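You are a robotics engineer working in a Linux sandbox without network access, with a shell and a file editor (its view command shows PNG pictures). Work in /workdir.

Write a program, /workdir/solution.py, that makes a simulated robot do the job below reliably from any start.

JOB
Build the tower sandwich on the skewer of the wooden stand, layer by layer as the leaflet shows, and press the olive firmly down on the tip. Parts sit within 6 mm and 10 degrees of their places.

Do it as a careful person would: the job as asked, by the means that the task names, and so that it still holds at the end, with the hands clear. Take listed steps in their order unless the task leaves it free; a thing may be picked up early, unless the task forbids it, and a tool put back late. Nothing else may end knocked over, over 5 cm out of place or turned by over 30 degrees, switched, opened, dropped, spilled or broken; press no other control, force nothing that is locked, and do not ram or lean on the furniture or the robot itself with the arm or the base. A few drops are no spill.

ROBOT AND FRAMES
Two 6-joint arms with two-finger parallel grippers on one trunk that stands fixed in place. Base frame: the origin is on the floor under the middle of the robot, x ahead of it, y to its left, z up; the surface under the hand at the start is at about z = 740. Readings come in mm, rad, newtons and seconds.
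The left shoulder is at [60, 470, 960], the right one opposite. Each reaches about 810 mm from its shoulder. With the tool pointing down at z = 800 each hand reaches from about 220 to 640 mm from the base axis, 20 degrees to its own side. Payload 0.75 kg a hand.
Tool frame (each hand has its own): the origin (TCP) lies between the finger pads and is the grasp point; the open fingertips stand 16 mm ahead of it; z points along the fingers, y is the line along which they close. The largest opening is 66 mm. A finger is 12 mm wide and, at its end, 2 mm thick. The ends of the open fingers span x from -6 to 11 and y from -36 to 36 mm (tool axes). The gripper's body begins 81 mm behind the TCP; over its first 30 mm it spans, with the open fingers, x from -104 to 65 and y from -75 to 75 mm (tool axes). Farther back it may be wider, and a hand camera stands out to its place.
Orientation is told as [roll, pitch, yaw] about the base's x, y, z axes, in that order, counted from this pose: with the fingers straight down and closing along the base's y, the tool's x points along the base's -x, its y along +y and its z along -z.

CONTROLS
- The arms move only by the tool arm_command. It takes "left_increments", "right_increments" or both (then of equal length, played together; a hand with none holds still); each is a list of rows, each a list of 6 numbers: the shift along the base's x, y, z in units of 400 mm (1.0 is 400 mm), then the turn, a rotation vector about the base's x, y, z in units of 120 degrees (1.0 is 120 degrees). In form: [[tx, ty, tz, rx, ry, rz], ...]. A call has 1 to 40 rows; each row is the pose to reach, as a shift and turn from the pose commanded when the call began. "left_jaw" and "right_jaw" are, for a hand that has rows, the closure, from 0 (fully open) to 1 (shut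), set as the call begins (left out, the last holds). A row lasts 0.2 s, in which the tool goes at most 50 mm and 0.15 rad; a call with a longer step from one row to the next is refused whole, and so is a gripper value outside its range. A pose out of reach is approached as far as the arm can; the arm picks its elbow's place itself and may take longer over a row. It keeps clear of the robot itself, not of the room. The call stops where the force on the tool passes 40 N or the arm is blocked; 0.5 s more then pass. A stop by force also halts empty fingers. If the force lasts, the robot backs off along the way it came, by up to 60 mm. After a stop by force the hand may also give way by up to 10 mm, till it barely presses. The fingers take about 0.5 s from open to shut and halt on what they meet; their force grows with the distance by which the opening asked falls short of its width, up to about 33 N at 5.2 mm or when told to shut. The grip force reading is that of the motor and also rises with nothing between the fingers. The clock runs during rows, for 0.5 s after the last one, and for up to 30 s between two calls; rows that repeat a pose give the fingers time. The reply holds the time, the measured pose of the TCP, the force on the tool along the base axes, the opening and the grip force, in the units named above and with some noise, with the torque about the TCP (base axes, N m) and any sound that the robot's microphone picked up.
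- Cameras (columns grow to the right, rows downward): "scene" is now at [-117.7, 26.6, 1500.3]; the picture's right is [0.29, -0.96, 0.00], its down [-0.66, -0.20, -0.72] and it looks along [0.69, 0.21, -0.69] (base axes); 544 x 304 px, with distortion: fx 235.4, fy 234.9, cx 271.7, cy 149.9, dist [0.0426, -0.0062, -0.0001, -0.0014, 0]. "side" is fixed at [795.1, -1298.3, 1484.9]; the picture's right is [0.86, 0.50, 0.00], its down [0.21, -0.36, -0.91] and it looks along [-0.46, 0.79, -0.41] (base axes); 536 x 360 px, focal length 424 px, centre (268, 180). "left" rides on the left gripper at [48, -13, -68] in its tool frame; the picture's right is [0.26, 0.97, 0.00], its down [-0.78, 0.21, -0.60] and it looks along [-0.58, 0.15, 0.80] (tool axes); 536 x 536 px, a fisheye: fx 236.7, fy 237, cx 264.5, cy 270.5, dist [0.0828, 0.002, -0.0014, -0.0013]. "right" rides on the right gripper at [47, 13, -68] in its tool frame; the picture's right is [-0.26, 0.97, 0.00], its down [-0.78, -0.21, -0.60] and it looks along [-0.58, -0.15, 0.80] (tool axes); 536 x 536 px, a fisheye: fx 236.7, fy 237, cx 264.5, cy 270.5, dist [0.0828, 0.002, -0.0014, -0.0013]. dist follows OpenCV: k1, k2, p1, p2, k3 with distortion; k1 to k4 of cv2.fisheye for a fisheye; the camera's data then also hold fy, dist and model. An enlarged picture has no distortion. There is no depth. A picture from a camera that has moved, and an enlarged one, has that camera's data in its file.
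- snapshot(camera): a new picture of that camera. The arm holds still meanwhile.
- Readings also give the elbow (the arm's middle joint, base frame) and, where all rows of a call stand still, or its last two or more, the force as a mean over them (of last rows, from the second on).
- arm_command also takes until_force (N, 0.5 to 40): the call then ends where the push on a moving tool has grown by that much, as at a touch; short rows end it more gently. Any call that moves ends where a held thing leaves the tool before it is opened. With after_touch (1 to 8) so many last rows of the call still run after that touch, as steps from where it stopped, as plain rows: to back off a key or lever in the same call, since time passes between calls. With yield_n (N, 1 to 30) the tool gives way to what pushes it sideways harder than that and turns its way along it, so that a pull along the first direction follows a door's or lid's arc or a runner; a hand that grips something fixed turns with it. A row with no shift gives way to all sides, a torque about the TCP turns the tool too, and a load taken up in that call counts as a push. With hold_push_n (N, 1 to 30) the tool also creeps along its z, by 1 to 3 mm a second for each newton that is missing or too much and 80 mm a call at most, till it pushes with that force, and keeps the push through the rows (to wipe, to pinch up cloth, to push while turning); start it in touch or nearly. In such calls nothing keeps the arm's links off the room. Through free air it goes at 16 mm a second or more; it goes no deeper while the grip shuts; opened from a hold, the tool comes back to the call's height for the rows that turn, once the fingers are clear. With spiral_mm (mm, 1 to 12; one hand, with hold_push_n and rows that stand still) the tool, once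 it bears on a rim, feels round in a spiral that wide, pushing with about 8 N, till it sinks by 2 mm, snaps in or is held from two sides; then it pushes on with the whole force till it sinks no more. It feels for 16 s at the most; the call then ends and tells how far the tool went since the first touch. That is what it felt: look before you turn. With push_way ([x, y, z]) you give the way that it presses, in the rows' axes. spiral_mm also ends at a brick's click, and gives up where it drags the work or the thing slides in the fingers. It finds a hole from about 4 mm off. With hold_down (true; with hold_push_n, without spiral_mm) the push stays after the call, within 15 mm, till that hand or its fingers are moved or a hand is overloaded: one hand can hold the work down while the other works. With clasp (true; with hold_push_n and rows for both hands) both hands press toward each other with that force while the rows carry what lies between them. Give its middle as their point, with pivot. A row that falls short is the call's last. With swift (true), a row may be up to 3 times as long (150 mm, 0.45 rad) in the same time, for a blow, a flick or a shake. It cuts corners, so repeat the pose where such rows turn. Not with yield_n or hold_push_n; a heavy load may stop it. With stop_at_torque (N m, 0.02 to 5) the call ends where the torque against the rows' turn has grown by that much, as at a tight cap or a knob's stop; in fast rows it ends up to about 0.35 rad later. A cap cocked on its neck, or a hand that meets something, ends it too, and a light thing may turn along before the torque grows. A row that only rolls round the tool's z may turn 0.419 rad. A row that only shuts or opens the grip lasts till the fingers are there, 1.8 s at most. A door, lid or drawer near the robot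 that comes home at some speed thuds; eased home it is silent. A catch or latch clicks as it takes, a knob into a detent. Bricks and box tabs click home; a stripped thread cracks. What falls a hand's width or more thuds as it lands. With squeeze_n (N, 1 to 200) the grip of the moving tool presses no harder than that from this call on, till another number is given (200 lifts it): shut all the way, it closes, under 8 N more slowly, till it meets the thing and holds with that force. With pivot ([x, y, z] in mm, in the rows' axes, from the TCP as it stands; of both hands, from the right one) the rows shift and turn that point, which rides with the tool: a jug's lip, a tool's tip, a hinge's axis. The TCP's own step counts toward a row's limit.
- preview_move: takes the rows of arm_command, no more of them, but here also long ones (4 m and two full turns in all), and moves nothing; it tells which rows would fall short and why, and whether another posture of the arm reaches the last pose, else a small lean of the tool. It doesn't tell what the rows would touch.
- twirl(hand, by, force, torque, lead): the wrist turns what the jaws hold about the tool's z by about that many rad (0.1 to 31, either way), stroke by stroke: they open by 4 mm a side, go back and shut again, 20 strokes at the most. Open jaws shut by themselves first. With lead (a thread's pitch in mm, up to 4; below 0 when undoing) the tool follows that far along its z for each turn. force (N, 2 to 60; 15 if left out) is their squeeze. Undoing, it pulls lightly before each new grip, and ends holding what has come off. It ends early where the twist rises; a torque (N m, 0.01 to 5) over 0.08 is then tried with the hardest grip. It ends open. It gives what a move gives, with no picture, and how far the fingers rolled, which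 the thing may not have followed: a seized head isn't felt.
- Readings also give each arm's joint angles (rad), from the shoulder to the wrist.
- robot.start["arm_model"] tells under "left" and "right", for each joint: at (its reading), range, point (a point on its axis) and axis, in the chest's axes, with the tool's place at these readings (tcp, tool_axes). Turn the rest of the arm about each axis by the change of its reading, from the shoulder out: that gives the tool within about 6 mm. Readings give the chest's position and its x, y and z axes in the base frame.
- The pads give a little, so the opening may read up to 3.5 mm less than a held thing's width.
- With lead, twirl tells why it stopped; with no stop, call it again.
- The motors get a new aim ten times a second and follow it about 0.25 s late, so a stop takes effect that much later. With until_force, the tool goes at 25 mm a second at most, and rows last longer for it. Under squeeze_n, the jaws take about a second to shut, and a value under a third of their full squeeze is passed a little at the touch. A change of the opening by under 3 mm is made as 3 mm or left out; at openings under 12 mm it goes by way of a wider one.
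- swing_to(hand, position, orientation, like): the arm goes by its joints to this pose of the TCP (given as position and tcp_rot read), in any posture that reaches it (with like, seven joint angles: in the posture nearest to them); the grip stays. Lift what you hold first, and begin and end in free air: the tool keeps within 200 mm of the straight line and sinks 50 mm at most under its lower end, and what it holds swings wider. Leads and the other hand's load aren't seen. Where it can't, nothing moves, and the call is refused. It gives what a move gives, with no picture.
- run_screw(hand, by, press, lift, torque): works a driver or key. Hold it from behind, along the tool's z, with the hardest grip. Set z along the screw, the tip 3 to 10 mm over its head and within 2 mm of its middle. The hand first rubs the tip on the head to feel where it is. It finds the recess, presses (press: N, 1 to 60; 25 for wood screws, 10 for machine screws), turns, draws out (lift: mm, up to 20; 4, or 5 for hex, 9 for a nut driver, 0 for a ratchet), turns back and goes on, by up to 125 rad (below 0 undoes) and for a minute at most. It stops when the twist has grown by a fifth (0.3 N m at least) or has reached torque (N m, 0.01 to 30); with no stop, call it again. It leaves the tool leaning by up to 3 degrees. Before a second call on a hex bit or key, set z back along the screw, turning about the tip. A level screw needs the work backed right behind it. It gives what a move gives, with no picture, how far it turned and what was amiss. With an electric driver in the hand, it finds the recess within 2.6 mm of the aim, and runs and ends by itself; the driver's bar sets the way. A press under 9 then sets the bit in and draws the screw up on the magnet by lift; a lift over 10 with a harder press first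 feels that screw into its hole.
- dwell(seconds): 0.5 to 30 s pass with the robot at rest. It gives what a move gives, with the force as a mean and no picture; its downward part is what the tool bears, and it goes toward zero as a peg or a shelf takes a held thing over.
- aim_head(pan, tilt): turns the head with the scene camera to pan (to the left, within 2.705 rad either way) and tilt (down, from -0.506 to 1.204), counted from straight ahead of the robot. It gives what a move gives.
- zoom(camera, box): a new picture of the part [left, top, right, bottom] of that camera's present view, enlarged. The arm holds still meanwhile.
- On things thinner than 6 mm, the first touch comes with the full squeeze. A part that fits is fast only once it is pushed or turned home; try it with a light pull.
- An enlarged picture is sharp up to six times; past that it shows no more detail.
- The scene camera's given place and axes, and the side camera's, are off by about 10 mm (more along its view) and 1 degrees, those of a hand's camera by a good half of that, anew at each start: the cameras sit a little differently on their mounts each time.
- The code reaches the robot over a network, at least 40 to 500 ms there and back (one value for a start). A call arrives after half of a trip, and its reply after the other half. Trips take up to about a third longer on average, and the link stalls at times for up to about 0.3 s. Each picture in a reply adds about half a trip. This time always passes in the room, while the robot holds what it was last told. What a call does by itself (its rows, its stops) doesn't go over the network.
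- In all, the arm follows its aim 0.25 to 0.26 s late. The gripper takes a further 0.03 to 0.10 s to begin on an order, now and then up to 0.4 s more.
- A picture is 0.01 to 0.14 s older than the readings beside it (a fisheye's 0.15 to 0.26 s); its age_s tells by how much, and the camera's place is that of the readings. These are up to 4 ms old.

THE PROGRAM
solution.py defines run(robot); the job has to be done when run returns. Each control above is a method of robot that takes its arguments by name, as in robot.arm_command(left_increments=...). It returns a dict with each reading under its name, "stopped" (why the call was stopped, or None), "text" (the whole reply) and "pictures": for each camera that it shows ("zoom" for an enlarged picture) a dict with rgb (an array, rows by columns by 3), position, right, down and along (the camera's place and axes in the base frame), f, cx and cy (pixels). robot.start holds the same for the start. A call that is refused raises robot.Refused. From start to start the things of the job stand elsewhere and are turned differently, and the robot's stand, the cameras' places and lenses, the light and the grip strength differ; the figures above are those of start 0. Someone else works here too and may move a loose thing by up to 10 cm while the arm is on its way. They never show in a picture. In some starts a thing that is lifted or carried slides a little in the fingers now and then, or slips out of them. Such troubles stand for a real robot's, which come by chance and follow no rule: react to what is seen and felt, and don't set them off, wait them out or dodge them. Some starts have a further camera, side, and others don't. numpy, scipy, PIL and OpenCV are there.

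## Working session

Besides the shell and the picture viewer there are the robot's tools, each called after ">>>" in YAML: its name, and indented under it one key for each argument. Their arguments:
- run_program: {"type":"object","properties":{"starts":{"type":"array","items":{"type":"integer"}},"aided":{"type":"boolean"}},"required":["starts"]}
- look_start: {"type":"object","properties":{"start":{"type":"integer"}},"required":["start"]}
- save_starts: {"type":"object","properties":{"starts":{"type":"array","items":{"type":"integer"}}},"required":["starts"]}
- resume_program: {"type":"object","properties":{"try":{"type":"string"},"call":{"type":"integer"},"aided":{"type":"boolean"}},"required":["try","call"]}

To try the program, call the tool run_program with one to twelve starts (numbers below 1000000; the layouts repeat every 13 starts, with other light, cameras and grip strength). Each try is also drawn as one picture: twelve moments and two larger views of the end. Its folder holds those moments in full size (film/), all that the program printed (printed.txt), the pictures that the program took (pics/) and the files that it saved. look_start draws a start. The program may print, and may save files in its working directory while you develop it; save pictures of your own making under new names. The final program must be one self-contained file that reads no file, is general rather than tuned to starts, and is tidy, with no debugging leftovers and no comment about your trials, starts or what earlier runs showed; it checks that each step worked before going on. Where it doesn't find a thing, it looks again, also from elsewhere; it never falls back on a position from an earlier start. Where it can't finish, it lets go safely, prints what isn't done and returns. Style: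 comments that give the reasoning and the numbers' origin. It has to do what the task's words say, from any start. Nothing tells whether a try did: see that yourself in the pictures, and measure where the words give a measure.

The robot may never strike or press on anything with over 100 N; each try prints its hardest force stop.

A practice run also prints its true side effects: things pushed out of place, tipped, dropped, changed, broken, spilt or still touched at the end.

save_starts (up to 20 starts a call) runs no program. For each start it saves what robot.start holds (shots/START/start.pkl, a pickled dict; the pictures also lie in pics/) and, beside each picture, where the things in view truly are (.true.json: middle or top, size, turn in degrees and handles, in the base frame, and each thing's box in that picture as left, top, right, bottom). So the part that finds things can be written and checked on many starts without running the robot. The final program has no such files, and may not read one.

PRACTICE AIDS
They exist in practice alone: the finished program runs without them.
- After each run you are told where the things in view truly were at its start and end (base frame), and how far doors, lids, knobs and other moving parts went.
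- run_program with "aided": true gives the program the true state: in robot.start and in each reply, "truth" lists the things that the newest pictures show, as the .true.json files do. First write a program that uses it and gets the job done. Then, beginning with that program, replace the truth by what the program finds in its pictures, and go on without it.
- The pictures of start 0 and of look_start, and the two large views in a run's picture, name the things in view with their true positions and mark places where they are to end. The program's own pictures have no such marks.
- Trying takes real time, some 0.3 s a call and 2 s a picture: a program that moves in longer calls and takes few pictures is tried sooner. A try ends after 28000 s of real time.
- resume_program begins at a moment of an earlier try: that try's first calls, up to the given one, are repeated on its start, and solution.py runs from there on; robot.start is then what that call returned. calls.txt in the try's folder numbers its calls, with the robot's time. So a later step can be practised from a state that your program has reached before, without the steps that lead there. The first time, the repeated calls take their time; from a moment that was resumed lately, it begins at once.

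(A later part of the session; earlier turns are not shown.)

```bash
cd /workdir && cat dev/parts/p3_shapes.py
```

```text
# ---------------------------------------------------------------- finding things

def is_square(kind):
    return kind.corner < kind.width / 2


def is_stout(kind):
    """Whether a thing can also lie on its side."""
    return kind.height > 0.6 * kind.width


def chamfer_of(kind):
    """Depth of the chamfer at the ends of a thing's hole."""
    return 0 if kind is CHERRY else 1.2


@cache
def vertices(kind):
    """Points on a thing's convex surface, in its own frame; its hole runs along z."""
    steps = 5 if is_square(kind) else 12
    arc = np.concatenate([np.linspace(0, np.pi / 2, steps) + i * np.pi / 2 for i in range(4)])
    middles = np.repeat([[1, 1], [-1, 1], [-1, -1], [1, -1]], steps, axis=0)
    rings = []
    # Cherry tomato and olive are ellipsoids whose ends are cut off.
    slopes = np.linspace(0, 0.9, 6) if kind in (CHERRY, OLIVE) else np.linspace(0, np.pi / 2, 3)
    for slope in slopes:
        inset = kind.bevel[0] * (1 - np.cos(slope)) / (1 - np.cos(slopes[-1]))
        level = kind.height / 2 - kind.bevel[1] * (1 - np.sin(slope) / np.sin(slopes[-1]))
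        ring = (middles * (kind.width / 2 - kind.corner)
                + np.c_[np.cos(arc), np.sin(arc)] * (kind.corner - inset))
        rings += [np.c_[ring, np.full(len(ring), side * level)] for side in (-1, 1)]
    return np.vstack(rings)


class Blob:
    """A connected patch of colour in a picture."""

    def __init__(self, picture, window, mask):
        self.picture, self.window, self.mask = picture, window, mask
        self.corner = np.array([window[1].start, window[0].start])
        self.area = mask.sum()
        self.middle = np.array(ndimage.center_of_mass(mask))[::-1] + self.corner
        self.depth = ndimage.distance_transform_edt(np.pad(mask, 1))[1:-1, 1:-1]
        inner = picture.rgb[window][self.depth > 0.3 * self.depth.max()]
        self.hsv = cv2.cvtColor(np.median(inner, axis=0)[None, None], cv2.COLOR_RGB2HSV)[0, 0]

    def colour_cost(self, kind, white=None):
        """Squared distance from a kind's colour, in units of the cameras' spread."""
        hue, saturation, brightness = kind.colour
        cost = (((self.hsv[0] - hue + 180) % 360 - 180) / (3 + 0.1 * hue)) ** 2
        cost += ((self.hsv[1] - saturation) / 0.09) ** 2
        return cost + ((np.log(self.hsv[2] / white / brightness) / 0.2) ** 2 if white else 0)

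    @cached_property
    def hole(self):
        """Pixel of the middle of the dark hole, or None."""
        value = self.picture.smooth[self.window].max(axis=2)
        inner = self.depth > 0.35 * self.depth.max()
        usual, darkest = np.median(value[inner]), value[inner].min()
        if darkest > 0.62 * usual:
            return None
        weight = np.clip((0.8 * usual - value) / (0.65 * (usual - darkest) - 0.2 * usual), 0, 1)
        parts = ndimage.label(inner & (weight > 0))[0]
        weight *= parts == parts.ravel()[np.argmin(np.where(inner, value, np.inf))]
        return np.array(ndimage.center_of_mass(weight))[::-1] + self.corner

    @cached_property
    def rim(self):
        """Pixels of the outline, each moved to the steepest change of colour across it."""
        contours = cv2.findContours(np.pad(self.mask, 1).astype(np.uint8), cv2.RETR_EXTERNAL,
                                    cv2.CHAIN_APPROX_NONE)[0]
        line = max(contours, key=len)[:, 0] - 1.0 + self.corner
        line = ndimage.gaussian_filter1d(line, 1.5, axis=0, mode="wrap")
        along = np.roll(line, -2, axis=0) - np.roll(line, 2, axis=0)
        pick = slice(None, None, len(line) // 150 + 1)
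        line, normal = line[pick], unit(along[pick, ::-1] * [-1, 1] + 1e-9)
        reach = np.linspace(-1, 1, 21) * max(3.5, np.sqrt(self.area) / 35)
        profile = self.picture.sample(line[:, None] + normal[:, None] * reach[:, None],
                                      self.picture.smooth)
        slope = np.linalg.norm(profile[:, 2:] - profile[:, :-2], axis=2)
        weight = np.maximum(slope - 0.7 * slope.max(axis=1, keepdims=True), 0) + 1e-9
        line = line + normal * (weight @ reach[1:-1] / weight.sum(axis=1))[:, None]
        sharp = slope.max(axis=1) > 6  # the rim of a reflection is no edge
        return line[sharp & self.picture.shows(line, 5)]


def find_blobs(picture, mask=None, least=60):
    labels = ndimage.label(ndimage.binary_fill_holes(picture.vivid if mask is None else mask))[0]
    patches = [(window, labels[window] == number + 1)
               for number, window in enumerate(ndimage.find_objects(labels))]
    return [Blob(picture, window, patch) for window, patch in patches if patch.sum() >= least]


def outside_hull(points, corners):
    """Signed distance of 2-D points from the convex hull of some corners."""
    hull = corners[cv2.convexHull(corners.astype(np.float32), returnPoints=False)[:, 0]]
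    edges = np.roll(hull, -1, axis=0) - hull
    lengths = np.linalg.norm(edges, axis=1)
    real = lengths > 1e-3
    normals = edges[real, ::-1] * [1, -1] / lengths[real, None]
    return (points @ normals.T - np.sum(normals * hull[real], axis=1)).max(axis=1)


def mouth_of(kind, frame, eye):
    """Where the hole looks dark: at the foot of the nearer chamfer."""
    facing = np.sign((eye - frame[:3, 3]) @ frame[:3, 2])
    return frame[:3, 3] + frame[:3, 2] * facing * (kind.height / 2 - chamfer_of(kind))


class Outline:
    """A blob's rim and hole, as rays against which a thing's pose is measured."""

    def __init__(self, blob, near, with_hole=True):
        picture = blob.picture
        self.eye = picture.frame[:3, 3]
        self.range = np.linalg.norm(near - self.eye)
        ahead = (near - self.eye) / self.range
        across = unit(np.cross(ahead, np.eye(3)[np.argmin(np.abs(ahead))]))
        self.axes = np.array([across, np.cross(ahead, across), ahead]).T
        self.points = self.flatten(picture.rays(blob.rim))
        self.hole = None if blob.hole is None else self.flatten(picture.rays(blob.hole))[0]
        # An edge is good to half a pixel, and no thing is shaped truer than to 0.3 mm.
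        self.noise = np.hypot(0.5 * self.range / picture.focal[0], 0.3)
        # Neighbouring rim points err alike, so a whole rim counts as 30 measurements.
        self.weights = np.r_[np.full(len(self.points), 30 / len(self.points)), [3 * with_hole] * 2]

    def flatten(self, directions):
        local = directions @ self.axes
        return local[:, :2] * (self.range / np.maximum(local[:, 2:], 1e-3))

    def misses(self, kind, frame):
        """How far each rim point lies outside the silhouette, and the hole off its place,
        in units of their noise."""
        rim = outside_hull(self.points, self.flatten(place(frame, vertices(kind)) - self.eye))
        if kind in (OLIVE, PLATE):  # they have no hole on top
            hole = np.zeros(2)
        elif self.hole is None:  # it should show within about 50 degrees of its axis
            hole = np.full(2, 20 * max(abs(frame[:3, 2] @ self.axes[:, 2]) - 0.65, 0))
        else:
            hole = (self.hole - self.flatten(mouth_of(kind, frame, self.eye)[None] - self.eye)[0])
            hole = hole / (0.5 + self.noise)
        return np.r_[rim / self.noise, hole]


def fit_pose(kind, prior, outlines, spread, ground=None):
    """The pose whose silhouettes fit best, and the misfit (0: perfect, over 1: poor).

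    `spread` is how far each of the six parts of the pose may be from `prior`;
    `ground` is the level on which the thing rests, if that is known.
    """
    spread = np.array(spread, float)
    weights = np.concatenate([outline.weights for outline in outlines])

    def misses(step):
        frame = nudged(prior, step)
        afloat = 0 if ground is None else place(frame, vertices(kind))[:, 2].min() - ground
        return np.concatenate([o.misses(kind, frame) for o in outlines] + [[afloat / 0.25]])

    step, probe = np.zeros(6), np.array([0.05] * 3 + [0.002] * 3)
    for scale in (12, 8, 5, 3, 2, 2, 1.5, 1.5, 1.5, 1.5):  # outliers count less and less
        miss = misses(step)
        slopes = np.array([misses(step + change) - miss for change in np.diag(probe)]).T / probe
        trust = np.r_[weights / (1 + (miss[:-1] / scale) ** 2) ** (1 if scale > 2 else 2), 1]
        stiffness = slopes.T @ (slopes * trust[:, None]) + np.diag(spread ** -2)
        damping = np.diag([0.02] * 3 + [20] * 3)
        step = step - np.linalg.solve(stiffness + damping,
                                      slopes.T @ (trust * miss) + step / spread ** 2)
    return nudged(prior, step), np.average(np.log1p(misses(step)[:-1] ** 2), weights=weights)


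class Piece:
    """A thing of a known kind and its pose; z of the pose runs along the hole."""

    def __init__(self, kind, frame, blob=None):
        self.kind, self.frame, self.blob = kind, frame, blob

    @property
    def middle(self):
        return self.frame[:3, 3]

    @property
    def axis(self):
        return self.frame[:3, 2]

    @property
    def tilt(self):
        return np.arccos(min(abs(self.axis[2]), 1))

    @property
    def surface(self):
        return place(self.frame, vertices(self.kind))

    def __str__(self):
        return "%s at (%.0f, %.0f, %.0f)" % (self.kind.name, *self.middle)


def attitudes(kind, board, spot):
    """The ways a thing can rest near a spot: (handicap, ground, tilt, heading of the tilt)."""
    outside = sideways([board], spot)[0]
    grounds = [BOARD_Z] * int(outside < 8) + [TABLE_Z] * int(outside > -8)
    ways = [(0, ground, 0, [0]) for ground in grounds]
    if is_stout(kind):
        ways += [(0.15, ground, np.pi / 2, np.arange(8) * np.pi / 8) for ground in grounds]
    if -8 < outside < 0.7 * kind.width + 8:  # leaning on the board's edge
        slope = sideways([board], spot + np.eye(3)[:2])[:, 0] - outside
        ways += [(0.1, TABLE_Z, tilt, [np.arctan2(slope[1], slope[0])]) for tilt in (0.4, 0.8)]
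    else:  # leaning on something else
        ways.append((0.4, grounds[0], 0.2, np.arange(4) * np.pi / 2))
    return ways


def explain(kind, outlines, board):
    """The likeliest resting pose of a thing of this kind with these outlines, and its misfit."""
    eye, ahead = outlines[0].eye, outlines[0].axes[:, 2]

    def on_level(height):
        return eye + ahead * (height - eye[2]) / ahead[2]

    found = []
    for handicap, ground, tilt, headings in attitudes(kind, board, on_level(BOARD_Z + 2)):
        starts = []
        for heading in headings:
            for spin in np.arange(6) * np.pi / 12 if is_square(kind) else [0]:
                rotation = turn(2, heading) @ turn(1, tilt) @ turn(2, spin)
                starts.append(pose(rotation, on_level(ground - (vertices(kind) @ rotation[2]).min())))
        start = min(starts, key=lambda frame: np.abs(outlines[0].misses(kind, frame)[:-2]).mean())
        sway = 0.3 if tilt else 0.001
        frame, misfit = fit_pose(kind, start, outlines, [30, 30, 10, sway, sway, 1], ground)
        # Nothing can reach into the board or hang beside it.
        surface = place(frame, vertices(kind))
        if ground == BOARD_Z:
            amiss = sideways([board], frame[:3, 3])[0]
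        else:
            amiss = np.minimum(-sideways([board], surface)[:, 0], BOARD_Z - surface[:, 2]).max()
        found.append((misfit + handicap + 0.15 * max(amiss - 2, 0), frame))
    misfit, frame = min(found, key=lambda entry: entry[0])
    return frame, misfit


def identify(blobs, wanted, white, board):
    """Share the wanted kinds out among the blobs by colour, size and shape."""
    worst = 45
    costs, pieces = np.full((len(blobs), len(wanted)), worst, float), {}
    for row, blob in enumerate(blobs):
        if len(blob.rim) < 15:
            continue
        outline = Outline(blob, blob.picture.on_level(blob.middle, BOARD_Z + 2)[0])
        size = np.ptp(outline.points, axis=0).max()
        for kind in dict.fromkeys(wanted):
            cost = blob.colour_cost(kind, white)
            if cost < 25 and 0.7 < size / max(kind.width, kind.height) < 1.7:
                frame, misfit = explain(kind, [outline], board)
                pieces[row, kind] = Piece(kind, frame, blob)
                costs[row, [other == kind for other in wanted]] = min(cost + 12 * misfit, worst)
    return [pieces[row, wanted[column]] for row, column in zip(*linear_sum_assignment(costs))
            if costs[row, column] < worst]


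def outline_of(picture, piece, leeway):
    """A piece's outline in a close picture, within `leeway` mm of where it is expected."""
    corners = picture.project(piece.surface)
    scale = picture.focal[0] / np.linalg.norm(piece.middle - picture.frame[:3, 3])
    expected = np.zeros(picture.rgb.shape[:2], np.uint8)
    cv2.fillConvexPoly(expected, cv2.convexHull(corners.astype(np.int32)), 1)
    near = cv2.distanceTransform(1 - expected, cv2.DIST_L2, 3) < leeway * scale
    hue, _, value = cv2.split(cv2.cvtColor(picture.smooth, cv2.COLOR_RGB2HSV))
    # Glossy sides mirror the board, and are then pale but bright.
    pale = (picture.tinge > 0.5) & (value > 0.6 * picture.white)
    pale = ndimage.binary_opening(pale, np.ones((7, 7)))
    alike = np.abs((hue - piece.kind.colour[0] + 180) % 360 - 180) < 14 + 0.5 * piece.kind.colour[0]
    blobs = [blob for blob in find_blobs(picture, (picture.vivid | pale) & alike & near, expected.sum() / 4)
             if len(blob.rim) > 20]
    if not blobs:
        raise Trouble(f"the {piece.kind.name} isn't where it should be")
    blob = max(blobs, key=lambda blob: expected[blob.window][blob.mask].sum())
    ray = picture.rays(blob.middle)[0]
    # From straight above one sees through the hole of a flat piece, so it needn't be dark.
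    return Outline(blob, picture.frame[:3, 3] + ray * picture.focal[0] / scale, is_stout(piece.kind))
```

```bash
cd /workdir && cat dev/parts/p4_arm.py dev/parts/p5_calib.py
```

```text
# ---------------------------------------------------------------- moving

WIDEST = 66  # the fingers' largest opening

# An obstacle: an upright prism from the floor to `top`, with rounded corners.
Box = namedtuple("Box", "x y yaw half_x half_y corner top")


def post(x, y, radius, top):
    return Box(x, y, 0, radius, radius, radius, top)


# What the arms refuse to enter of the robot's own body: its base plate and two pillars.
BODY = [Box(0, 0, 0, 200, 900, 0, 828), post(60, 470, 115, 1000), post(60, -470, 115, 1000)]


def box_around(piece):
    kind, top = piece.kind, piece.surface[:, 2].max()
    if piece.tilt > 0.15:
        reach = np.linalg.norm((piece.surface - piece.middle)[:, :2], axis=1).max()
        return post(*piece.middle[:2], reach, top)
    yaw = np.arctan2(piece.frame[1, 0], piece.frame[0, 0])
    return Box(*piece.middle[:2], yaw, kind.width / 2, kind.width / 2, kind.corner, top)


def sideways(boxes, points):
    """Level distance of each point from each box (last axis); negative inside."""
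    x, y, yaw, half_x, half_y, corner, _ = np.array(boxes).T
    dx, dy = points[..., 0, None] - x, points[..., 1, None] - y
    a = np.abs(dx * np.cos(yaw) + dy * np.sin(yaw)) - half_x + corner
    b = np.abs(dy * np.cos(yaw) - dx * np.sin(yaw)) - half_y + corner
    return np.hypot(np.maximum(a, 0), np.maximum(b, 0)) + np.minimum(np.maximum(a, b), 0) - corner


def clearance(boxes, centres, radii, table=True):
    """Least gap between a set of balls (or each of a stack of sets) and the boxes or table."""
    side, above = sideways(boxes, centres), centres[..., 2, None] - np.array(boxes)[:, 6]
    apart = np.where((side > 0) & (above > 0), np.hypot(side, above), np.maximum(side, above))
    floor = centres[..., 2] - TABLE_Z if table else np.inf
    return (np.minimum(apart.min(axis=-1), floor) - radii).min(axis=-1)


# The hand as the other hand's camera shows it, in the tool frame. A finger is a wedge; each
# section gives z, its span along x, and its span outward from the fingertip's inner face.
FINGER = [(14.7, -2.5, 8, 0, 2), (8, -5.5, 9.5, 0.7, 5.5), (0, -9, 11, 1.5, 9),
          (-12, -14, 13.5, 2.5, 15), (-30, -23, 18, 4, 24), (-50, -31, 28, 6, 29),
          (-68, -24, 20, 6, 29)]
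# Balls (x, y, z, radius) of the left hand: rail, hand camera, wrist, and the block on its back.
PALM = ([(-3, y, -88, 24) for y in range(-57, 58, 19)] + [(53, -13, -82, 13), (30, -8, -85, 10)]
        + [(-15, 0, -118, 30), (-15, 0, -155, 32), (0, 0, -195, 35)]
        + [(-55, 0, -122, 16)] + [(-90, y, -114, 23) for y in (-12, 0, 12)])


@cache
def hand_balls(sign, opening):
    """Balls (x, y, z, radius in the tool frame) that fill the hand; sign is +1 for the left."""
    balls = [(x, sign * y, z, radius) for x, y, z, radius in PALM]
    for z, back, front, inner, outer in FINGER:
        radius = (outer - inner) / 2
        balls += [(x, side * (opening / 2 + inner + radius), z, radius)
                  for x in (back + radius, front - radius) for side in (-1, 1)]
    return np.array(balls, float)


class Link:
    """The robot, its latest readings, and the sounds that it has heard."""

    def __init__(self, robot):
        self.robot, self.readings, self.sounds = robot, robot.start, ""
        self.tints = {name: tint_of(data["rgb"]) for name, data in robot.start["pictures"].items()}

    def command(self, name, **arguments):
        try:
            self.readings = getattr(self.robot, name)(**arguments)
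        except self.robot.Refused as refusal:
            raise Trouble(f"the robot refused {name}: {refusal}") from refusal
        self.sounds += str(self.readings.get("heard", ""))
        return self.readings["stopped"]

    def picture(self, camera, box=None):
        if box is None:
            data = self.robot.snapshot(camera=camera)["pictures"][camera]
        else:
            data = self.robot.zoom(camera=camera, box=[int(v) for v in box])["pictures"]["zoom"]
        return Picture(data, self.tints[camera])


class Arm:
    """One arm. Poses handed in and out are true ones, as far as the calibration knows."""

    # The unknown errors and their likely sizes: six joints' zeros, sag of the four loaded
    # joints (rad per m of lever), height of the arm's foot, the camera's place and aim.
    SPREAD = np.array([0.02, 0.02, 0.02, 0.05, 0.05, 0.05, 0.015, 0.015, 0.05, 0.05, 1.5,
                       5, 5, 5, 0.012, 0.012, 0.012])
    LONGEST_ROW = np.array([49, 0.145])  # the robot allows 50 mm and 0.15 rad
    STRIDE = np.array([36, 0.12])  # per row, on long moves
    # By so much, at the least, friction lets each joint stay behind its aim.
    FRICTION = np.array([0.002, 0.016, 0.005, 0.002, 0.003, 0.002])

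    def __init__(self, link, side):
        self.link, self.side, self.sign = link, side, 1 if side == "left" else -1
        start = link.robot.start
        self.chain = Chain(start["arm_model"][side], np.array(start["chest position"]))
        self.errors = np.zeros(len(self.SPREAD))
        self.lead = np.zeros(6)  # how far each joint's aim is ahead of it
        self.lens = Picture(start["pictures"][side], link.tints[side])
        self.mount = np.linalg.inv(self.read) @ self.lens.given
        self.held = None  # the piece in the fingers, with its pose in the tool frame

    def reading(self, name):
        return self.link.readings[f"{self.side}_{name}"]

    @property
    def read(self):
        rotation = Rotation.from_euler("xyz", self.reading("tcp_rot")).as_matrix()
        return pose(rotation @ TOOL_DOWN, self.reading("position"))

    @property
    def angles(self):
        """The joints' own readings are coarser than the tool's, so they only tell the posture."""
        coarse, fine = self.chain.from_readings(self.reading("joint angles")), self.chain.inverse(self.read)
        return fine if np.abs(fine - coarse).max() < 0.05 else coarse

    @property
    def tool(self):
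        return self.correction(self.angles, self.errors) @ self.read

    def joint_errors(self, angles, errors):
        return errors[:6] + np.r_[0, errors[6:10], 0] * self.chain.levers(angles)

    def correction(self, angles, errors):
        """Takes a pose that is read at these angles to the true one."""
        true = self.chain.forward(angles + self.joint_errors(angles, errors))
        true[..., 2, 3] += errors[10]
        return true @ np.linalg.inv(self.chain.forward(angles))

    @staticmethod
    def mount_error(errors):
        return pose(from_rotvec(errors[14:17]), errors[11:14])

    @property
    def camera(self):
        """The hand camera's true pose in the tool frame."""
        return self.mount @ self.mount_error(self.errors)

    def angles_for(self, tool):
        """The angles to be read when the tool is truly at this pose (or stack of poses)."""
        true = self.chain.inverse(pose(np.eye(3), -self.errors[10] * UP) @ tool)
        return true - self.joint_errors(true - self.errors[:6], self.errors)

    def slack(self, angles):
        """How far the posture is from the joints' stops, a straight elbow and a straight wrist."""
        low = np.maximum(self.chain.low + 0.03, [-1.9, 0, 0.38, -2.8, 0.2, -2.9])
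        high = np.minimum(self.chain.high - 0.05, [1.9, 2.3, 2.6, 2.8, 2.1, 2.9])
        return np.nan_to_num(np.minimum(angles - low, high - angles), nan=-1).min(axis=-1)

    def clearance(self, boxes, angles, opening=None, table=True):
        """Least gap of hand and forearm from the boxes at these angles (or stack). With no
        opening given, the hand is taken as it is, with what it holds."""
        balls = hand_balls(self.sign, round(opening or self.reading("width")))
        if self.held and not opening:
            balls = np.vstack([balls, [*self.held.middle, 0.6 * self.held.kind.width]])
        tool, joints, _ = self.chain.links(angles + self.joint_errors(angles, self.errors))
        share = np.linspace(0, 1, 9)[:, None]
        forearm = joints[..., 2, None, :] * (1 - share) + joints[..., 4, None, :] * share
        centres = np.concatenate([place(tool, balls[:, :3]), forearm], axis=-2) + self.errors[10] * UP
        return clearance(boxes, centres, np.r_[balls[:, 3], [45] * len(share)], table)

    def follow(self, path, rest=3, opening=None, **options):
        """Move through these angles, a row each, then rest so that the soft joints settle.

        The rows are reckoned from where the tool has got to, which cancels its sag. A joint that
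        turns back has its aim carried across the friction at once. Returns why it stopped, if so.
        """
        path = np.array([self.angles, *path])
        start, aims = self.chain.forward(path[0] + self.lead), []
        for before, after in zip(path, path[1:]):
            self.lead = np.clip(self.lead + 10 * (after - before), -self.FRICTION, self.FRICTION)
            last = aims[-1] if aims else start
            step = gap(last, self.chain.forward(after + self.lead))
            parts = int(np.max(np.linalg.norm(step.reshape(2, 3), axis=1) / self.LONGEST_ROW)) + 1
            aims += [nudged(last, step * (part + 1) / parts) for part in range(parts)]
        aims += [aims[-1] if aims else start] * rest
        if opening is not None:
            options[f"{self.side}_jaw"] = float(np.clip(1 - opening / WIDEST, 0, 1))
        while aims:
            steps = [gap(start, aim) for aim in aims[:40]]
            # A row's turn is told from the call's start, and must stay below half a circle.
            count = next((i for i, s in enumerate(steps) if np.linalg.norm(s[3:]) > 2.9), 40)
            rows = np.array(steps[:count]) / ([400] * 3 + [np.radians(120)] * 3)
            stopped = self.link.command("arm_command", **options,
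                                        **{f"{self.side}_increments": rows.tolist()})
            if stopped:
                return stopped
            start, aims = aims[len(rows) - 1], aims[len(rows):]
        return None

    def line(self, start, end, stride):
        """Angles along a straight line between two poses."""
        step = gap(start, end)
        size = max(np.linalg.norm(step[:3]) / stride, np.linalg.norm(step[3:]) / self.STRIDE[1])
        shares = np.linspace(0, 1, int(size) + 2)[1:]
        return self.angles_for(np.array([nudged(start, step * share) for share in shares]))

    def glide(self, target, stride=15, **options):
        """Go straight to a near pose."""
        path = self.line(self.tool, target, stride)
        if self.slack(path).min() < min(self.slack(self.angles), 0) - 0.1:
            raise Trouble(f"the {self.side} arm can't reach that far")
        self.arrive(target, self.follow(path, **options))

    def arrive(self, target, stopped):
        """Check a move. The soft joints end up to 15 mm off; more than 30 means it fell short."""
        if stopped:
            raise Trouble(f"the {self.side} arm {stopped}")
        if np.linalg.norm(gap(target, self.tool)[:3]) > 30:
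            raise Trouble(f"the {self.side} arm fell short of its aim")

    def settle(self, target, level=1.0, height=1.5, **options):
        """Go straight to a near pose, and correct what the joints' friction leaves over."""
        for _ in range(4):
            self.glide(target, **options)
            off = gap(target, self.tool)
            if np.linalg.norm(off[:2]) < level and abs(off[2]) < height:
                return
        if np.linalg.norm(off[:2]) > level + 2 or abs(off[2]) > height + 4:
            raise Trouble(f"the {self.side} arm doesn't get to its aim")

    def sweep(self, start, end, fineness=1):
        """Angles along an even move of all joints, a row's stride apart."""
        shares = np.linspace(0, 1, 9)[:, None]
        tools = self.chain.forward(start + (end - start) * shares)
        shift = np.linalg.norm(np.diff(tools[:, :3, 3], axis=0), axis=1).max()
        twist = np.linalg.norm(np.diff(tools[:, :3, :3], axis=0), axis=(1, 2)).max() / np.sqrt(2)
        rows = max(8 * shift / self.STRIDE[0], 8 * twist / self.STRIDE[1],
                   np.abs(end - start).max() / 0.15)
        return start + (end - start) * np.linspace(0, 1, int(rows * fineness) + 2)[1:, None]

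    def route(self, goal, boxes, margin):
        """Corner postures of a short way to the goal that keeps a margin from the boxes."""
        start = self.angles
        ends = self.clearance(boxes, np.array([start, goal]))
        body = min(self.clearance(BODY, np.array([start, goal]), table=False).min() - 1, 5)

        def free(a, b):
            angles = self.sweep(a, b, 2)
            tips = self.chain.forward(angles)[:, :3, 3]
            # The ends may be closer to things than the margin, which builds up from there.
            needed = np.min([np.linalg.norm(tips - self.chain.forward(end)[:3, 3], axis=1) * 0.25
                             + room - 1 for end, room in zip((start, goal), ends)], axis=0)
            return (np.all(self.clearance(boxes, angles) >= np.minimum(needed, margin))
                    and self.clearance(BODY, angles, table=False).min() >= body)

        def detours(angles):
            tool = self.chain.forward(angles)
            inward = np.r_[unit((self.chain.shoulder - tool[:3, 3])[:2]), 0]
            found = self.chain.inverse(np.array([
                shifted(tool, up * UP + back * inward) for up in (0, 40, 90, 160, 240, 340)
                for back in (0, 60, 140, 240)]))
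            return [angles] + list(found[1:][self.slack(found[1:]) > 0])

        firsts = [via for via in detours(start) if via is start or free(start, via)]
        lasts = [via for via in detours(goal) if via is goal or free(via, goal)]
        weights = np.array([3, 3, 2, 0.5, 1, 0.3])  # roughly, how far each joint moves the hand
        ways = sorted(([start, a, b, goal] for a in firsts for b in lasts), key=lambda way:
                      np.linalg.norm(np.diff(way, axis=0) * weights, axis=1).sum())
        for way in ways:
            if free(way[1], way[2]):
                return way
        raise Trouble(f"the {self.side} arm finds no free way")

    def travel(self, target, boxes, margin=20, **options):
        """Go to a far pose, round the boxes."""
        goal = self.angles_for(target)
        if self.slack(goal) < -0.02:
            raise Trouble(f"the {self.side} arm can't reach that pose")
        for _ in range(3):
            way, path = self.route(goal, boxes, margin), []
            for a, b in zip(way, way[1:]):
                if a is not b:  # a repeated pose keeps the trailing arm from cutting the corner
                    path += path[-1:] + list(self.sweep(a, b))
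            stopped = self.follow(path, **options)
            if stopped or np.linalg.norm(gap(target, self.tool)[:3]) < 30:
                break
            # A call ends at a row that is out of reach: draw the hand in a little and go on.
            self.follow([self.angles + [0, 0.1, 0.15, 0, 0, 0]], rest=0)
        self.arrive(target, stopped)

    def look(self, point=None, radius=0):
        """A picture from the hand; enlarged round a ball if one is given."""
        box = None
        if point is not None:
            self.lens.frame = self.tool @ self.camera
            middle = self.lens.project(point)[0]
            half = 250 * np.arctan2(radius, np.linalg.norm(point - self.lens.frame[:3, 3]))
            half = np.clip(half, 45, 200)  # a box of 90 px is the sharp limit of six times
            middle = np.clip(middle, half, self.lens.size - half)
            box = np.r_[middle - half, middle + half]
        picture = self.link.picture(self.side, box)
        picture.angles = self.angles
        self.relocate(picture)
        return picture

    def relocate(self, picture):
        picture.frame = (self.correction(picture.angles, self.errors) @ picture.given
                         @ self.mount_error(self.errors))


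# ---------------------------------------------------------------- calibration

SCENE_SPREAD = np.array([12, 12, 12, 0.02, 0.02, 0.02])  # the scene camera's likely error


def top_of(piece):
    return mouth_of(piece.kind, piece.frame, piece.middle + UP)


def viewpoints(arm, marks, boxes, count, draw):
    """Clear postures, as unlike each other as may be, from which many marks can be seen."""
    spots = np.c_[draw(260, 640, 2500), draw(-430, 600, 2500), draw(850, 1080, 2500)]
    heading = np.arctan2(*(spots - arm.chain.shoulder).T[1::-1])
    tools = pose(leaning(heading + draw(-1.5, 1.5, 2500), draw(-0.3, 0.85, 2500)), spots)
    angles = arm.angles_for(tools)
    usable = arm.slack(angles) > 0.1
    tools, angles = tools[usable], angles[usable]
    in_tool = place(np.linalg.inv(tools), marks) - arm.mount[:3, 3]
    in_view = angle_between(in_tool, arm.mount[:3, 2]) < 0.95
    # The fingers hide what lies to the sides, ahead of the line to their tips.
    in_view &= (np.abs(in_tool[..., 1]) < 0.25 * np.linalg.norm(in_tool, axis=-1)) | (
        in_tool[..., 0] > -0.4 * in_tool[..., 2])
    seen = np.sum(in_view & (np.linalg.norm(in_tool, axis=-1) < 420), axis=1)
    seen[arm.clearance(boxes, angles) < 55] = 0  # the readings may be 30 mm off as yet
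    good = np.flatnonzero(seen >= min(6, np.sort(seen)[-4 * count]))
    features = np.c_[angles[good] * [1.5, 2, 2, 1, 1.5, 0.7], tools[good, 2, 3] / 150]
    chosen = [np.argmax(seen[good])]
    while len(chosen) < count:
        apart = np.linalg.norm(features[:, None] - features[chosen], axis=2)
        chosen.append(np.argmax(apart.min(axis=1)))
    tour, here = [], arm.angles
    while chosen:
        nearest = min(chosen, key=lambda i: np.abs(angles[good[i]] - here).sum())
        chosen.remove(nearest)
        tour.append(tools[good[nearest]])
        here = angles[good[nearest]]
    return tour


def match_holes(picture, blobs, pieces, marks, search):
    """Pairs (blob, mark). With `search`, the camera's aim may be far off and is found first."""
    if not blobs:
        return []
    rays = picture.rays(np.array([blob.hole for blob in blobs]))
    wanted = unit(marks - picture.frame[:3, 3])
    alike = np.array([[blob.colour_cost(piece.kind) < 12 for piece in pieces] for blob in blobs])
    turns, gate = [np.eye(3)], 0.012
    if search:
        near = alike & (angle_between(rays[:, None], wanted) < 0.25)
        turns += [from_rotvec(np.cross(rays[i], wanted[j])) for i, j in np.argwhere(near)]
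        gate = 0.08
    tables = [np.where(alike, angle_between((rays @ r.T)[:, None], wanted), 9) for r in turns]
    best = min(tables, key=lambda table: np.minimum(table.min(axis=1), gate).sum())
    return [(blobs[i], j) for i, j in enumerate(best.argmin(axis=1))
            if best[i, j] < gate and best[:, j].argmin() == i]


def calibrate(arms, views, mosaic, pieces):
    """Fit the arms' errors so that all pictures agree on where the pieces' holes are.

    `views` holds each arm's pictures. Returns the scene camera's error, and for each arm
    how many sightings agree with the result.
    """
    first_marks = np.array([top_of(piece) for piece in pieces])
    level = np.array([piece.tilt < 0.05 for piece in pieces])
    scene_rays = mosaic.bearings(np.array([piece.blob.hole for piece in pieces]))
    holes = {id(p): [b for b in find_blobs(p, least=110) if b.area < 7000 and b.hole is not None
                     and p.shows(b.hole[None], 15)[0]] for group in views for p in group}
    spread = np.r_[Arm.SPREAD, Arm.SPREAD, SCENE_SPREAD, [20, 20, 8] * len(pieces)]
    size = len(Arm.SPREAD)

    def unpack(x):
        x = x * spread
        return (x[:2 * size].reshape(2, size), x[2 * size:2 * size + 6],
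                first_marks + x[2 * size + 6:].reshape(-1, 3))

    def misses(x):
        errors, scene, marks = unpack(x)
        # A hole's middle is found to a quarter of a fisheye's pixel, or 1 mrad.
        groups = []
        for arm, own, (angles, given, number, mark, rays) in zip(arms, errors, sightings):
            frames = (arm.correction(angles, own) @ given @ arm.mount_error(own))[number]
            local = np.einsum("ni,nij->nj", marks[mark] - frames[:, :3, 3], frames[:, :3, :3])
            groups.append((unit(local) - rays) / 0.001)
        frame = nudged(mosaic.given, scene)
        groups.append((unit((marks - frame[:3, 3]) @ frame[:3, :3]) - scene_rays) / 0.0005)
        # Level pieces lie on the board or the table, whose heights are known.
        return groups + [(marks - first_marks)[level, 2:] / 0.4]

    def residuals(x, trust):
        return np.concatenate([(m * t).ravel() for m, t in zip(misses(x), trust)] + [x])

    x = np.zeros(len(spread))
    for search, scales in ((True, (60, 30, 12)), (True, (20, 8, 4)), (False, (6, 3)),
                           (False, (3, 2.5, 2.5))):
        sightings = []
        for group in views:
            rows = [(number, mark, picture.bearings(blob.hole)[0])
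                    for number, picture in enumerate(group) for blob, mark in
                    match_holes(picture, holes[id(picture)], pieces, unpack(x)[2], search)]
            if len(rows) < 10:
                return np.zeros(6), [0, 0]
            sightings.append((np.array([p.angles for p in group]),
                              np.array([p.given for p in group]), *map(np.array, zip(*rows))))
        for scale in scales:
            trust = [1 / (1 + np.sum(m ** 2, axis=1, keepdims=True) / scale ** 2)
                     for m in misses(x)]
            trust = [t * min(1, 4 / scale) for t in trust]
            x = least_squares(residuals, x, args=(trust,), max_nfev=3).x
        for arm, errors, group in zip(arms, unpack(x)[0], views):
            arm.errors = errors
            for picture in group:
                arm.relocate(picture)
    global DEV; DEV = (unpack(x), misses(x), sightings)  # DEV
    return unpack(x)[1], [np.sum(np.linalg.norm(m, axis=1) < 3) for m in misses(x)[:2]]
```

```bash
cd /workdir && cat dev/parts/p6_table.py dev/parts/p7_grips.py dev/parts/p8_scene.py
```

```text
# ---------------------------------------------------------------- the table

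def strongest_edge(grey, picture, origin, heading, offsets, half_length, sweep, height):
    """Search lines on the table, across `heading`, for a fall in brightness along it.

    Returns the best heading for each offset and the median fall along that line.
    """
    falls = []
    headings = heading + np.arange(-sweep, sweep + 1e-6, 0.005)
    for angle in headings:
        ahead, along = turn(2, angle).T[:2]
        grid = (np.r_[origin[:2], height] + offsets[:, None, None] * ahead
                + np.linspace(-half_length, half_length, 41)[:, None] * along)
        before, after = (picture.sample(picture.project((grid + side * ahead).reshape(-1, 3))
                                        .reshape(len(offsets), -1, 2), grey) for side in (-2, 2))
        falls.append(np.median(before - after, axis=1))
    return headings[np.argmax(falls, axis=0)], np.max(falls, axis=0)


def find_board(mosaic, inside):
    """The board as a box: going out from a point on it, the first long fall in brightness."""
    grey, middle, yaw, halves = mosaic.smooth.mean(axis=2), np.r_[inside[:2], 0], 0.0, []
    for quarter, half_length in ((0, 250), (1, 110)):
        reach = []
        for heading in (yaw + quarter * np.pi / 2, yaw + quarter * np.pi / 2 + np.pi):
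            offsets = np.arange(20.0, 640)
            headings, falls = strongest_edge(grey, mosaic, middle, heading, offsets, half_length,
                                             0 if reach or quarter else 0.15, BOARD_Z)
            first = np.argmax(falls > min(0.1 * mosaic.white, 0.7 * falls.max()))
            best = first + np.argmax(falls[first:first + 12])
            reach.append(offsets[best])
            if not quarter and len(reach) == 1:
                yaw = headings[best]
        middle = middle + turn(2, yaw)[:, quarter] * (reach[0] - reach[1]) / 2
        halves.append(sum(reach) / 2)
    return Box(*middle[:2], yaw, *halves, 0, BOARD_Z)


def find_leaflet(mosaic, blobs):
    """The leaflet as boxes, from the tower printed in its middle and its lower edge."""
    towers = [b for b in blobs if b.area > 2500 and b.depth.max() < 45
              and (b.window[0].start < 15 or len(b.mask) > 110)]
    if not towers:
        return []
    tower = max(towers, key=lambda blob: blob.area)
    rim = mosaic.on_level(np.argwhere(tower.mask)[:, ::-1] + tower.corner, TABLE_Z)
    foot = rim[rim[:, 0] < rim[:, 0].min() + 20].mean(axis=0)
    offsets = np.arange(5.0, 70)
    headings, falls = strongest_edge(mosaic.smooth.mean(axis=2), mosaic, foot, np.pi, offsets,
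                                     170, 0.5, TABLE_Z)
    yaw = headings[np.argmax(falls)] - np.pi
    back = turn(2, yaw)[:, 0]
    foot = foot - back * offsets[np.argmax(falls)]
    # A tent card 430 mm wide and 300 mm high whose face leans back by 100 mm: five steps.
    return [Box(*(foot + back * 110)[:2], yaw, 110 - 20 * step, 220, 0, TABLE_Z + 60 * (step + 1))
            for step in range(5)]


def grain_of(mosaic, stand):
    """Heading of the wood's grain: the lines along which the disc's brightness is most even."""
    span = np.arange(-62.0, 63)
    offsets = np.stack(np.meshgrid(span, span), axis=-1).reshape(-1, 2)
    offsets = offsets[np.linalg.norm(offsets, axis=1) < 62]
    pixels = mosaic.project(np.c_[stand + offsets, np.full(len(offsets), PLATE_TOP)])
    skewer = mosaic.project([(*stand, PLATE_TOP), (*stand, TIP_Z)])
    across = unit(skewer[1] - skewer[0])[::-1] * [1, -1]
    wood = np.abs((pixels - skewer[0]) @ across) > 7
    offsets, values = offsets[wood], mosaic.sample(pixels[wood]).mean(axis=1)
    headings, contrasts = np.radians(np.arange(0, 180, 0.5)), []
    for heading in headings:
        line = np.round(offsets @ [-np.sin(heading), np.cos(heading)] / 2).astype(int) + 31
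        means = np.bincount(line, values) / np.maximum(np.bincount(line), 1)
        contrasts.append(np.var(means[line]))
    return headings[np.argmax(contrasts)]


# ---------------------------------------------------------------- hole and tip

def ring(radius, level=0.0, count=32):
    """Points of a circle round the z axis, and their outward directions."""
    outward = turn(2, np.arange(count) * 2 * np.pi / count)[:, :, 0]
    return outward * radius + level * UP, outward


def match_edges(picture, plane, points, outward, weights, reach):
    """The shift along a plane's x and y that lays an outline best on the picture's edges, and
    how well it then fits (0: no better than chance, 1: perfectly).

    Points and directions are in the plane's frame. The outline is wanted on an edge where its
    weight is above zero, and off any edge where it is below.
    """
    pitch = 0.15
    eye = place(np.linalg.inv(plane), picture.frame[None, :3, 3])[0]
    flat = (eye + (points - eye) * eye[2] / (eye[2] - points[:, 2:]))[:, :2]
    low = flat.min(axis=0) - reach
    xs, ys = (np.arange(a, b + 1, pitch) for a, b in zip(low, flat.max(axis=0) + reach))
    grid = np.stack([*np.meshgrid(xs, ys, indexing="ij"), np.zeros((len(xs), len(ys)))], axis=-1)
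    pixels = picture.project(place(plane, grid.reshape(-1, 3))).reshape(len(xs), len(ys), 2)
    shade = np.log(picture.sample(pixels, picture.smooth) + 20)
    slopes = np.stack([ndimage.gaussian_filter(shade, (0.8, 0.8, 0), order=order) / pitch
                       for order in ((1, 0, 0), (0, 1, 0))], axis=-1)
    size = np.round(2 * np.array(reach) / pitch).astype(int) + 1
    scores = np.zeros(size)
    corners = np.round((flat - flat.min(axis=0)) / pitch).astype(int)
    for (i, j), (x, y), weight in zip(corners, unit(outward[:, :2]), weights):
        # Any clear edge counts alike, however strong; edges in the wrong direction are texture.
        across, along = np.moveaxis(np.tanh(np.linalg.norm(
            slopes[i:i + size[0], j:j + size[1]] @ np.float32([[x, -y], [y, x]]), axis=2) / 0.3), 2, 0)
        scores += weight * (across - 0.6 * along * (weight > 0))
    scores = ndimage.gaussian_filter(scores / weights[weights > 0].sum(), 0.7)
    global SC; SC = scores  # DEV
    return np.array(np.unravel_index(scores.argmax(), size)) * pitch - reach, scores.max()


def sight_hole(picture, piece, squash, leeway):
    """A held piece's pose after the place of its hole in a picture, and how clear that is.

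    The hole is 8 mm wide and ringed by a chamfer of 10.6 mm, or by the rim of the cherry tomato's
    flat of 16 mm. Like the whole piece it is squashed by the grip, along the piece's y.
    """
    scale, chamfer = np.array([1, squash, 1]), chamfer_of(piece.kind)
    (outer, outward), (inner, _) = ring((5.3 if chamfer else 8) * scale), ring(4 * scale, -chamfer)
    frame = piece.frame
    for reach in ((leeway, 4), (1, 1)):  # the second time with the perspective put right
        top = frame @ pose(position=UP * piece.kind.height / 2)
        shift, clarity = match_edges(picture, top, np.r_[outer, inner], np.r_[outward, outward] / scale,
                                     np.ones(2 * len(outer)), reach)
        frame = frame @ pose(position=(*shift, 0))
    return Piece(piece.kind, frame), clarity


def sight_outline(picture, piece, squash, leeway):
    """The same for a piece that shows no hole, after its outline."""
    eye = place(np.linalg.inv(piece.frame), picture.frame[None, :3, 3])[0]
    points = vertices(piece.kind) * [1, squash, 1]
    flat = eye + (points - eye) * eye[2] / (eye[2] - points[:, 2:])
    outward = ring(1)[1]
    rim = flat[np.argmax(flat @ outward.T, axis=0)]
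    shift, clarity = match_edges(picture, piece.frame, rim, outward, np.ones(len(rim)), (leeway, 3))
    return Piece(piece.kind, piece.frame @ pose(position=(*shift, 0))), clarity


def sight_swing(picture, piece, squash):
    """The pose after the piece's swing between the pads, which shows in how far the hole's lower
    end is seen off its upper one; and how clear that is. Only a ball can also swing sideways."""
    kind = piece.kind
    depth = kind.height - 2 * chamfer_of(kind)
    bottom = piece.frame @ pose(position=-UP * depth / 2)
    points, outward = ring(4 * np.array([1, squash, 1]))
    eye = place(np.linalg.inv(bottom), picture.frame[None, :3, 3])[0]
    far = outward @ unit(eye * [1, 1, 0]) < -0.35  # the upper rim hides the near side
    shift, clarity = match_edges(picture, bottom, points[far], outward[far], np.ones(far.sum()),
                                 (0.3 * depth, 0.15 * depth if kind is CHERRY else 0.3))
    mouth = pose(position=UP * depth / 2)
    swing = pose(from_rotvec(np.array([shift[1] * (kind is CHERRY), -shift[0], 0]) / depth))
    return Piece(kind, piece.frame @ mouth @ swing @ np.linalg.inv(mouth)), clarity


def sight_tip(picture, near, leeway):
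    """The skewer's x and y from a picture taken aslant from above, and how clear that is.

    Chrome mirrors the room, so only its shape tells: a shaft 5 mm thick that narrows over its
    last 8 mm to a flat of 2.2 mm. An outline has calm outside it, unlike the streaks within.
    """
    for reach in (leeway, 1):
        across = unit(np.cross(np.r_[near, 0] - picture.frame[:3, 3], UP))
        depths = np.tile(np.arange(2.0, 17), 2)[:, None]
        sides = np.repeat([across, -across], len(depths) // 2, axis=0)
        shaft = sides * np.minimum(1.1 + 1.4 * depths / 8, 2.5) - depths * UP
        flat, round_ = ring(1.1, count=16)
        beyond = round_ @ np.cross(UP, across) > 0
        calm, calm_way = np.r_[shaft, flat[beyond]], np.r_[sides, round_[beyond]]
        weights = np.r_[np.ones(len(shaft) + len(flat)), np.full(len(calm), -0.5)]
        shift, clarity = match_edges(picture, pose(position=(*near, TIP_Z)),
                                     np.r_[shaft, flat, calm + 0.8 * calm_way],
                                     np.r_[sides, round_, calm_way], weights, (reach, reach))
        near = near + shift
    return near, clarity


# ---------------------------------------------------------------- choosing a grip

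PINCH = np.array([2.7, 0, 10])  # the point between the pads at which a piece's middle is held
FINGERTIP = np.array([[-2.2, 0, 15.7], [7.7, 0, 15.7]])  # the corners of a finger's end
# A lean is the angle between the fingers and a piece's hole; below zero, the hand camera is on the
# upper side. At -0.7 rad it looks down the hole and passes the skewer by 10 mm, while the block on
# the hand's back is still 19 mm over the board.
BEST_LEAN = -0.7
THREADING_LEANS = (BEST_LEAN, -0.75, -0.66, -0.55, -0.35, -0.87)
CARRYING_LEANS = (-0.55, -0.7, -0.3, 0, 0.3, 0.6, 0.87, 1.0)
HOVER = 45  # the hand looks at a piece from this far over the pose in which it grips it

# A way to grip: `frame` is the piece's pose, turned about its hole to face the hand.
Grip = namedtuple("Grip", "cost arm lean frame")


def hand_on(kind, lean):
    """Tool pose in a piece's frame. The fingertips end 2 mm short of the piece's underside,
    so that they touch neither the board nor the layer below."""
    rotation = leaning(0, lean)
    depth = -((FINGERTIP - PINCH) @ rotation[2]).min()
    return pose(rotation, max(0, depth + 2 - kind.height / 2) * UP - rotation @ PINCH)


def opening_for(kind):
    return min(kind.width + 14, WIDEST)


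def raised(tool, height):
    """The pose (or stack) lifted as steeply as the open fingers can pass a piece's sides."""
    closing = tool[..., :3, 1]
    return pose(tool[..., :3, :3], tool[..., :3, 3] + height * unit(UP - closing * closing[..., 2:]))


def path_costs(arm, paths, ground, things, opening):
    """Cost of each of some paths (poses along the second axis); infinite if it can't be run.

    The fingertips are meant to come near the `ground`, but should keep off the `things`.
    """
    angles = arm.angles_for(paths)
    slack = arm.slack(angles).min(axis=1)
    costs = np.where(slack > 0, 2 * np.maximum(1 - slack / 0.3, 0) ** 2, np.inf)
    usable = np.flatnonzero(slack > 0)
    if len(usable):
        room = arm.clearance(things, angles[usable], opening, table=False).min(axis=1)
        free = (room > 2) & (arm.clearance(ground + BODY, angles[usable], opening).min(axis=1) > 1.2)
        costs[usable] += np.where(free, 5 * np.maximum(1 - room / 12, 0) ** 2, np.inf)
    return costs


def reach_costs(arm, kind, tools, ground, things):
    """Cost of coming down to each of some tool poses with the fingers open."""
    paths = np.stack([raised(tools, height) for height in (0, 12, 27, HOVER)], axis=1)
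    return path_costs(arm, paths, ground, things, opening_for(kind))


def grips_on(arm, piece, leans, ground, things):
    """The ways in which an arm can grip a piece where it lies."""
    if is_square(piece.kind):  # by two sides; closing, the jaws turn it by what they are askew
        turns = [(side * np.pi / 2 + skew, 60 * skew ** 2)
                 for side in range(4) for skew in (0, -0.1, 0.1, -0.2, 0.2, -0.3, 0.3)]
    else:
        turns = [(heading, 0) for heading in np.radians(np.arange(0, 360, 7.5))]
    ends = [piece.frame]
    if piece.tilt > 1 and piece.kind is not OLIVE:  # on its side, either end may come up
        ends.append(piece.frame @ pose(turn(0, np.pi)))
    frames = np.array([end @ pose(turn(2, heading)) for end in ends for heading, _ in turns])
    handicaps = np.array([handicap for _ in ends for _, handicap in turns])
    # With the jaws closing aslant, one finger would push the piece along the board.
    handicaps = handicaps + 10 * frames[:, 2, 1] ** 2
    grips = []
    for lean in leans:
        costs = reach_costs(arm, piece.kind, frames @ hand_on(piece.kind, lean), ground, things)
        costs += handicaps + 4 * abs(lean - BEST_LEAN)
        grips += [Grip(cost, arm, lean, frame) for cost, frame in zip(costs, frames) if cost < np.inf]
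    return grips


# ---------------------------------------------------------------- what is where

def upright(x, y, z, heading=0.0):
    return pose(turn(2, heading), (x, y, z))


def heading_of(frame):
    return np.arctan2(frame[1, 0], frame[0, 0])


def silhouette(picture, points):
    """Mask of what a convex body covers in a picture."""
    mask = np.zeros(picture.rgb.shape[:2], np.uint8)
    cv2.fillConvexPoly(mask, cv2.convexHull(picture.project(points).round().astype(np.int32)), 1)
    return mask > 0


def cover(picture, piece, scale=1.0):
    """Mask of a piece in a picture, made smaller or larger about its middle."""
    return silhouette(picture, piece.middle + scale * (piece.surface - piece.middle))


class Table:
    """What is known of the things on the table."""

    def __init__(self):
        self.stand = None  # x, y of the skewer
        self.grain = 0.0  # heading of the stand's wood grain, to which the squares are laid
        self.board = None
        self.leaflet = []
        self.pieces = []  # those that lie about
        self.built = 0  # how many layers are on the skewer
        self.view = None  # the last overview in which everything was accounted for

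    def layer(self, number):
        """A layer of the recipe in its place."""
        kind = RECIPE[number]
        return Piece(kind, upright(*self.stand, UNDERSIDES[number] + kind.height / 2, self.grain))

    def missing(self):
        return Counter(RECIPE[self.built:]) - Counter(piece.kind for piece in self.pieces)

    def tower(self):
        """Posts for the stand's disc and for each layer, however that is turned."""
        return [post(*self.stand, PLATE.width / 2, PLATE_TOP)] + [
            post(*self.stand, np.linalg.norm(vertices(kind)[:, :2], axis=1).max(), foot + kind.height)
            for kind, foot in zip(RECIPE[:self.built], UNDERSIDES)]

    def loose(self, without=None):
        return self.leaflet + [box_around(piece) for piece in self.pieces if piece is not without]

    def things(self, without=None):
        # The skewer counts thicker than it is, as a knock at its tip would topple the stand.
        return self.loose(without) + self.tower() + [post(*self.stand, 12, TIP_Z + 5)]

    def boxes(self):
        return [self.board] + self.things()

    def shades(self, picture):
        """Masks of the stand's disc and of the layers in a picture, with 2 mm to spare."""
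        posts = self.tower()
        masks = [silhouette(picture, np.r_[ring(box.corner + 2, foot)[0], ring(box.corner + 2, box.top + 2)[0]]
                            + [*self.stand, 0]) for box, foot in zip(posts, [BOARD_Z, *UNDERSIDES])]
        return masks[0], np.any([masks[0] & False] + masks[1:], axis=0)

    def find_stand(self, mosaic):
        """The stand's disc is by far the broadest patch of colour."""
        depth = ndimage.distance_transform_edt(ndimage.binary_fill_holes(mosaic.vivid))
        if depth.max() < 55:
            raise Trouble("the stand isn't to be seen")
        deepest = np.unravel_index(depth.argmax(), depth.shape)[::-1]
        middle = mosaic.on_level(deepest, PLATE_TOP - PLATE.height / 2)[0]
        near = silhouette(mosaic, ring(PLATE.width / 2 + 22)[0] + middle)
        disc = max(find_blobs(mosaic, mosaic.vivid & near), key=lambda blob: blob.area)
        self.stand = fit_pose(PLATE, upright(*middle), [Outline(disc, middle)],
                              [20, 20, 0.1, 1e-3, 1e-3, 1e-3])[0][:2, 3]

    def count_layers(self, mosaic, changed):
        """The next layer has arrived if its place has changed, and to its colour."""
        self.built = min(self.built, len(RECIPE) - 1)  # the olive alone can come off again
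        layer = self.layer(self.built)
        patch = Blob(mosaic, np.s_[0:, 0:], cover(mosaic, layer, 0.75))
        note("  grown?", "%.2f %.1f" % (changed[patch.mask].mean(), patch.colour_cost(layer.kind, mosaic.white)), patch.hsv / [1, 1, mosaic.white])  # DEV
        if changed[patch.mask].mean() > 0.6 and patch.colour_cost(layer.kind, mosaic.white) < 15:
            self.built += 1

    def add_pieces(self, picture, least, changed=False):
        """Find the missing pieces among the patches of colour that no known thing explains.
        What has changed on a known thing is a piece that has fallen on it."""
        known, layers = self.shades(picture)
        for piece in self.pieces:
            known |= cover(picture, piece, 1.15)
        blobs = []
        for blob in find_blobs(picture, picture.vivid & ~layers & (~known | changed), least):
            spot = picture.on_level(blob.middle, TABLE_Z)[0]
            if (WORK_X[0] < spot[0] < WORK_X[1] and WORK_Y[0] < spot[1] < WORK_Y[1]
                    and not (self.leaflet and sideways(self.leaflet[:1], spot)[0] < 0)):
                blobs.append(blob)
        found = identify(blobs, list(self.missing().elements()), picture.white, self.board)
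        if len(found) < 5: [note("  found", str(p), "tilt %.2f" % p.tilt) for p in found]  # DEV
        self.pieces += found

    def read(self, mosaic):
        """Bring everything up to date from an overview."""
        self.find_stand(mosaic)
        if self.view is None:
            self.board = find_board(mosaic, self.stand)
            self.leaflet = find_leaflet(mosaic, find_blobs(mosaic, least=200))
            self.grain, self.view = grain_of(mosaic, self.stand), mosaic
        changed = mosaic.changes(self.view)
        self.count_layers(mosaic, changed)
        bared = changed & self.view.vivid & ~mosaic.vivid
        in_sight = ~np.any(self.shades(mosaic), axis=0)

        def has_gone(piece):  # what the tower hides is taken to lie where it was last seen
            patch = cover(mosaic, piece) & in_sight
            return max(changed[patch].sum() / 0.6, bared[patch].sum() / 0.1) > patch.sum() + 20

        self.pieces = [piece for piece in self.pieces if not has_gone(piece)]
        self.add_pieces(mosaic, 200, ndimage.binary_opening(changed, np.ones((5, 5))))
        if not self.missing() and self.built < len(RECIPE):
            self.view = mosaic
        note("table", self.built, self.stand, "%.1f" % np.degrees(self.grain), len(self.pieces), [k.name for k in self.missing().elements()])  # DEV
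```

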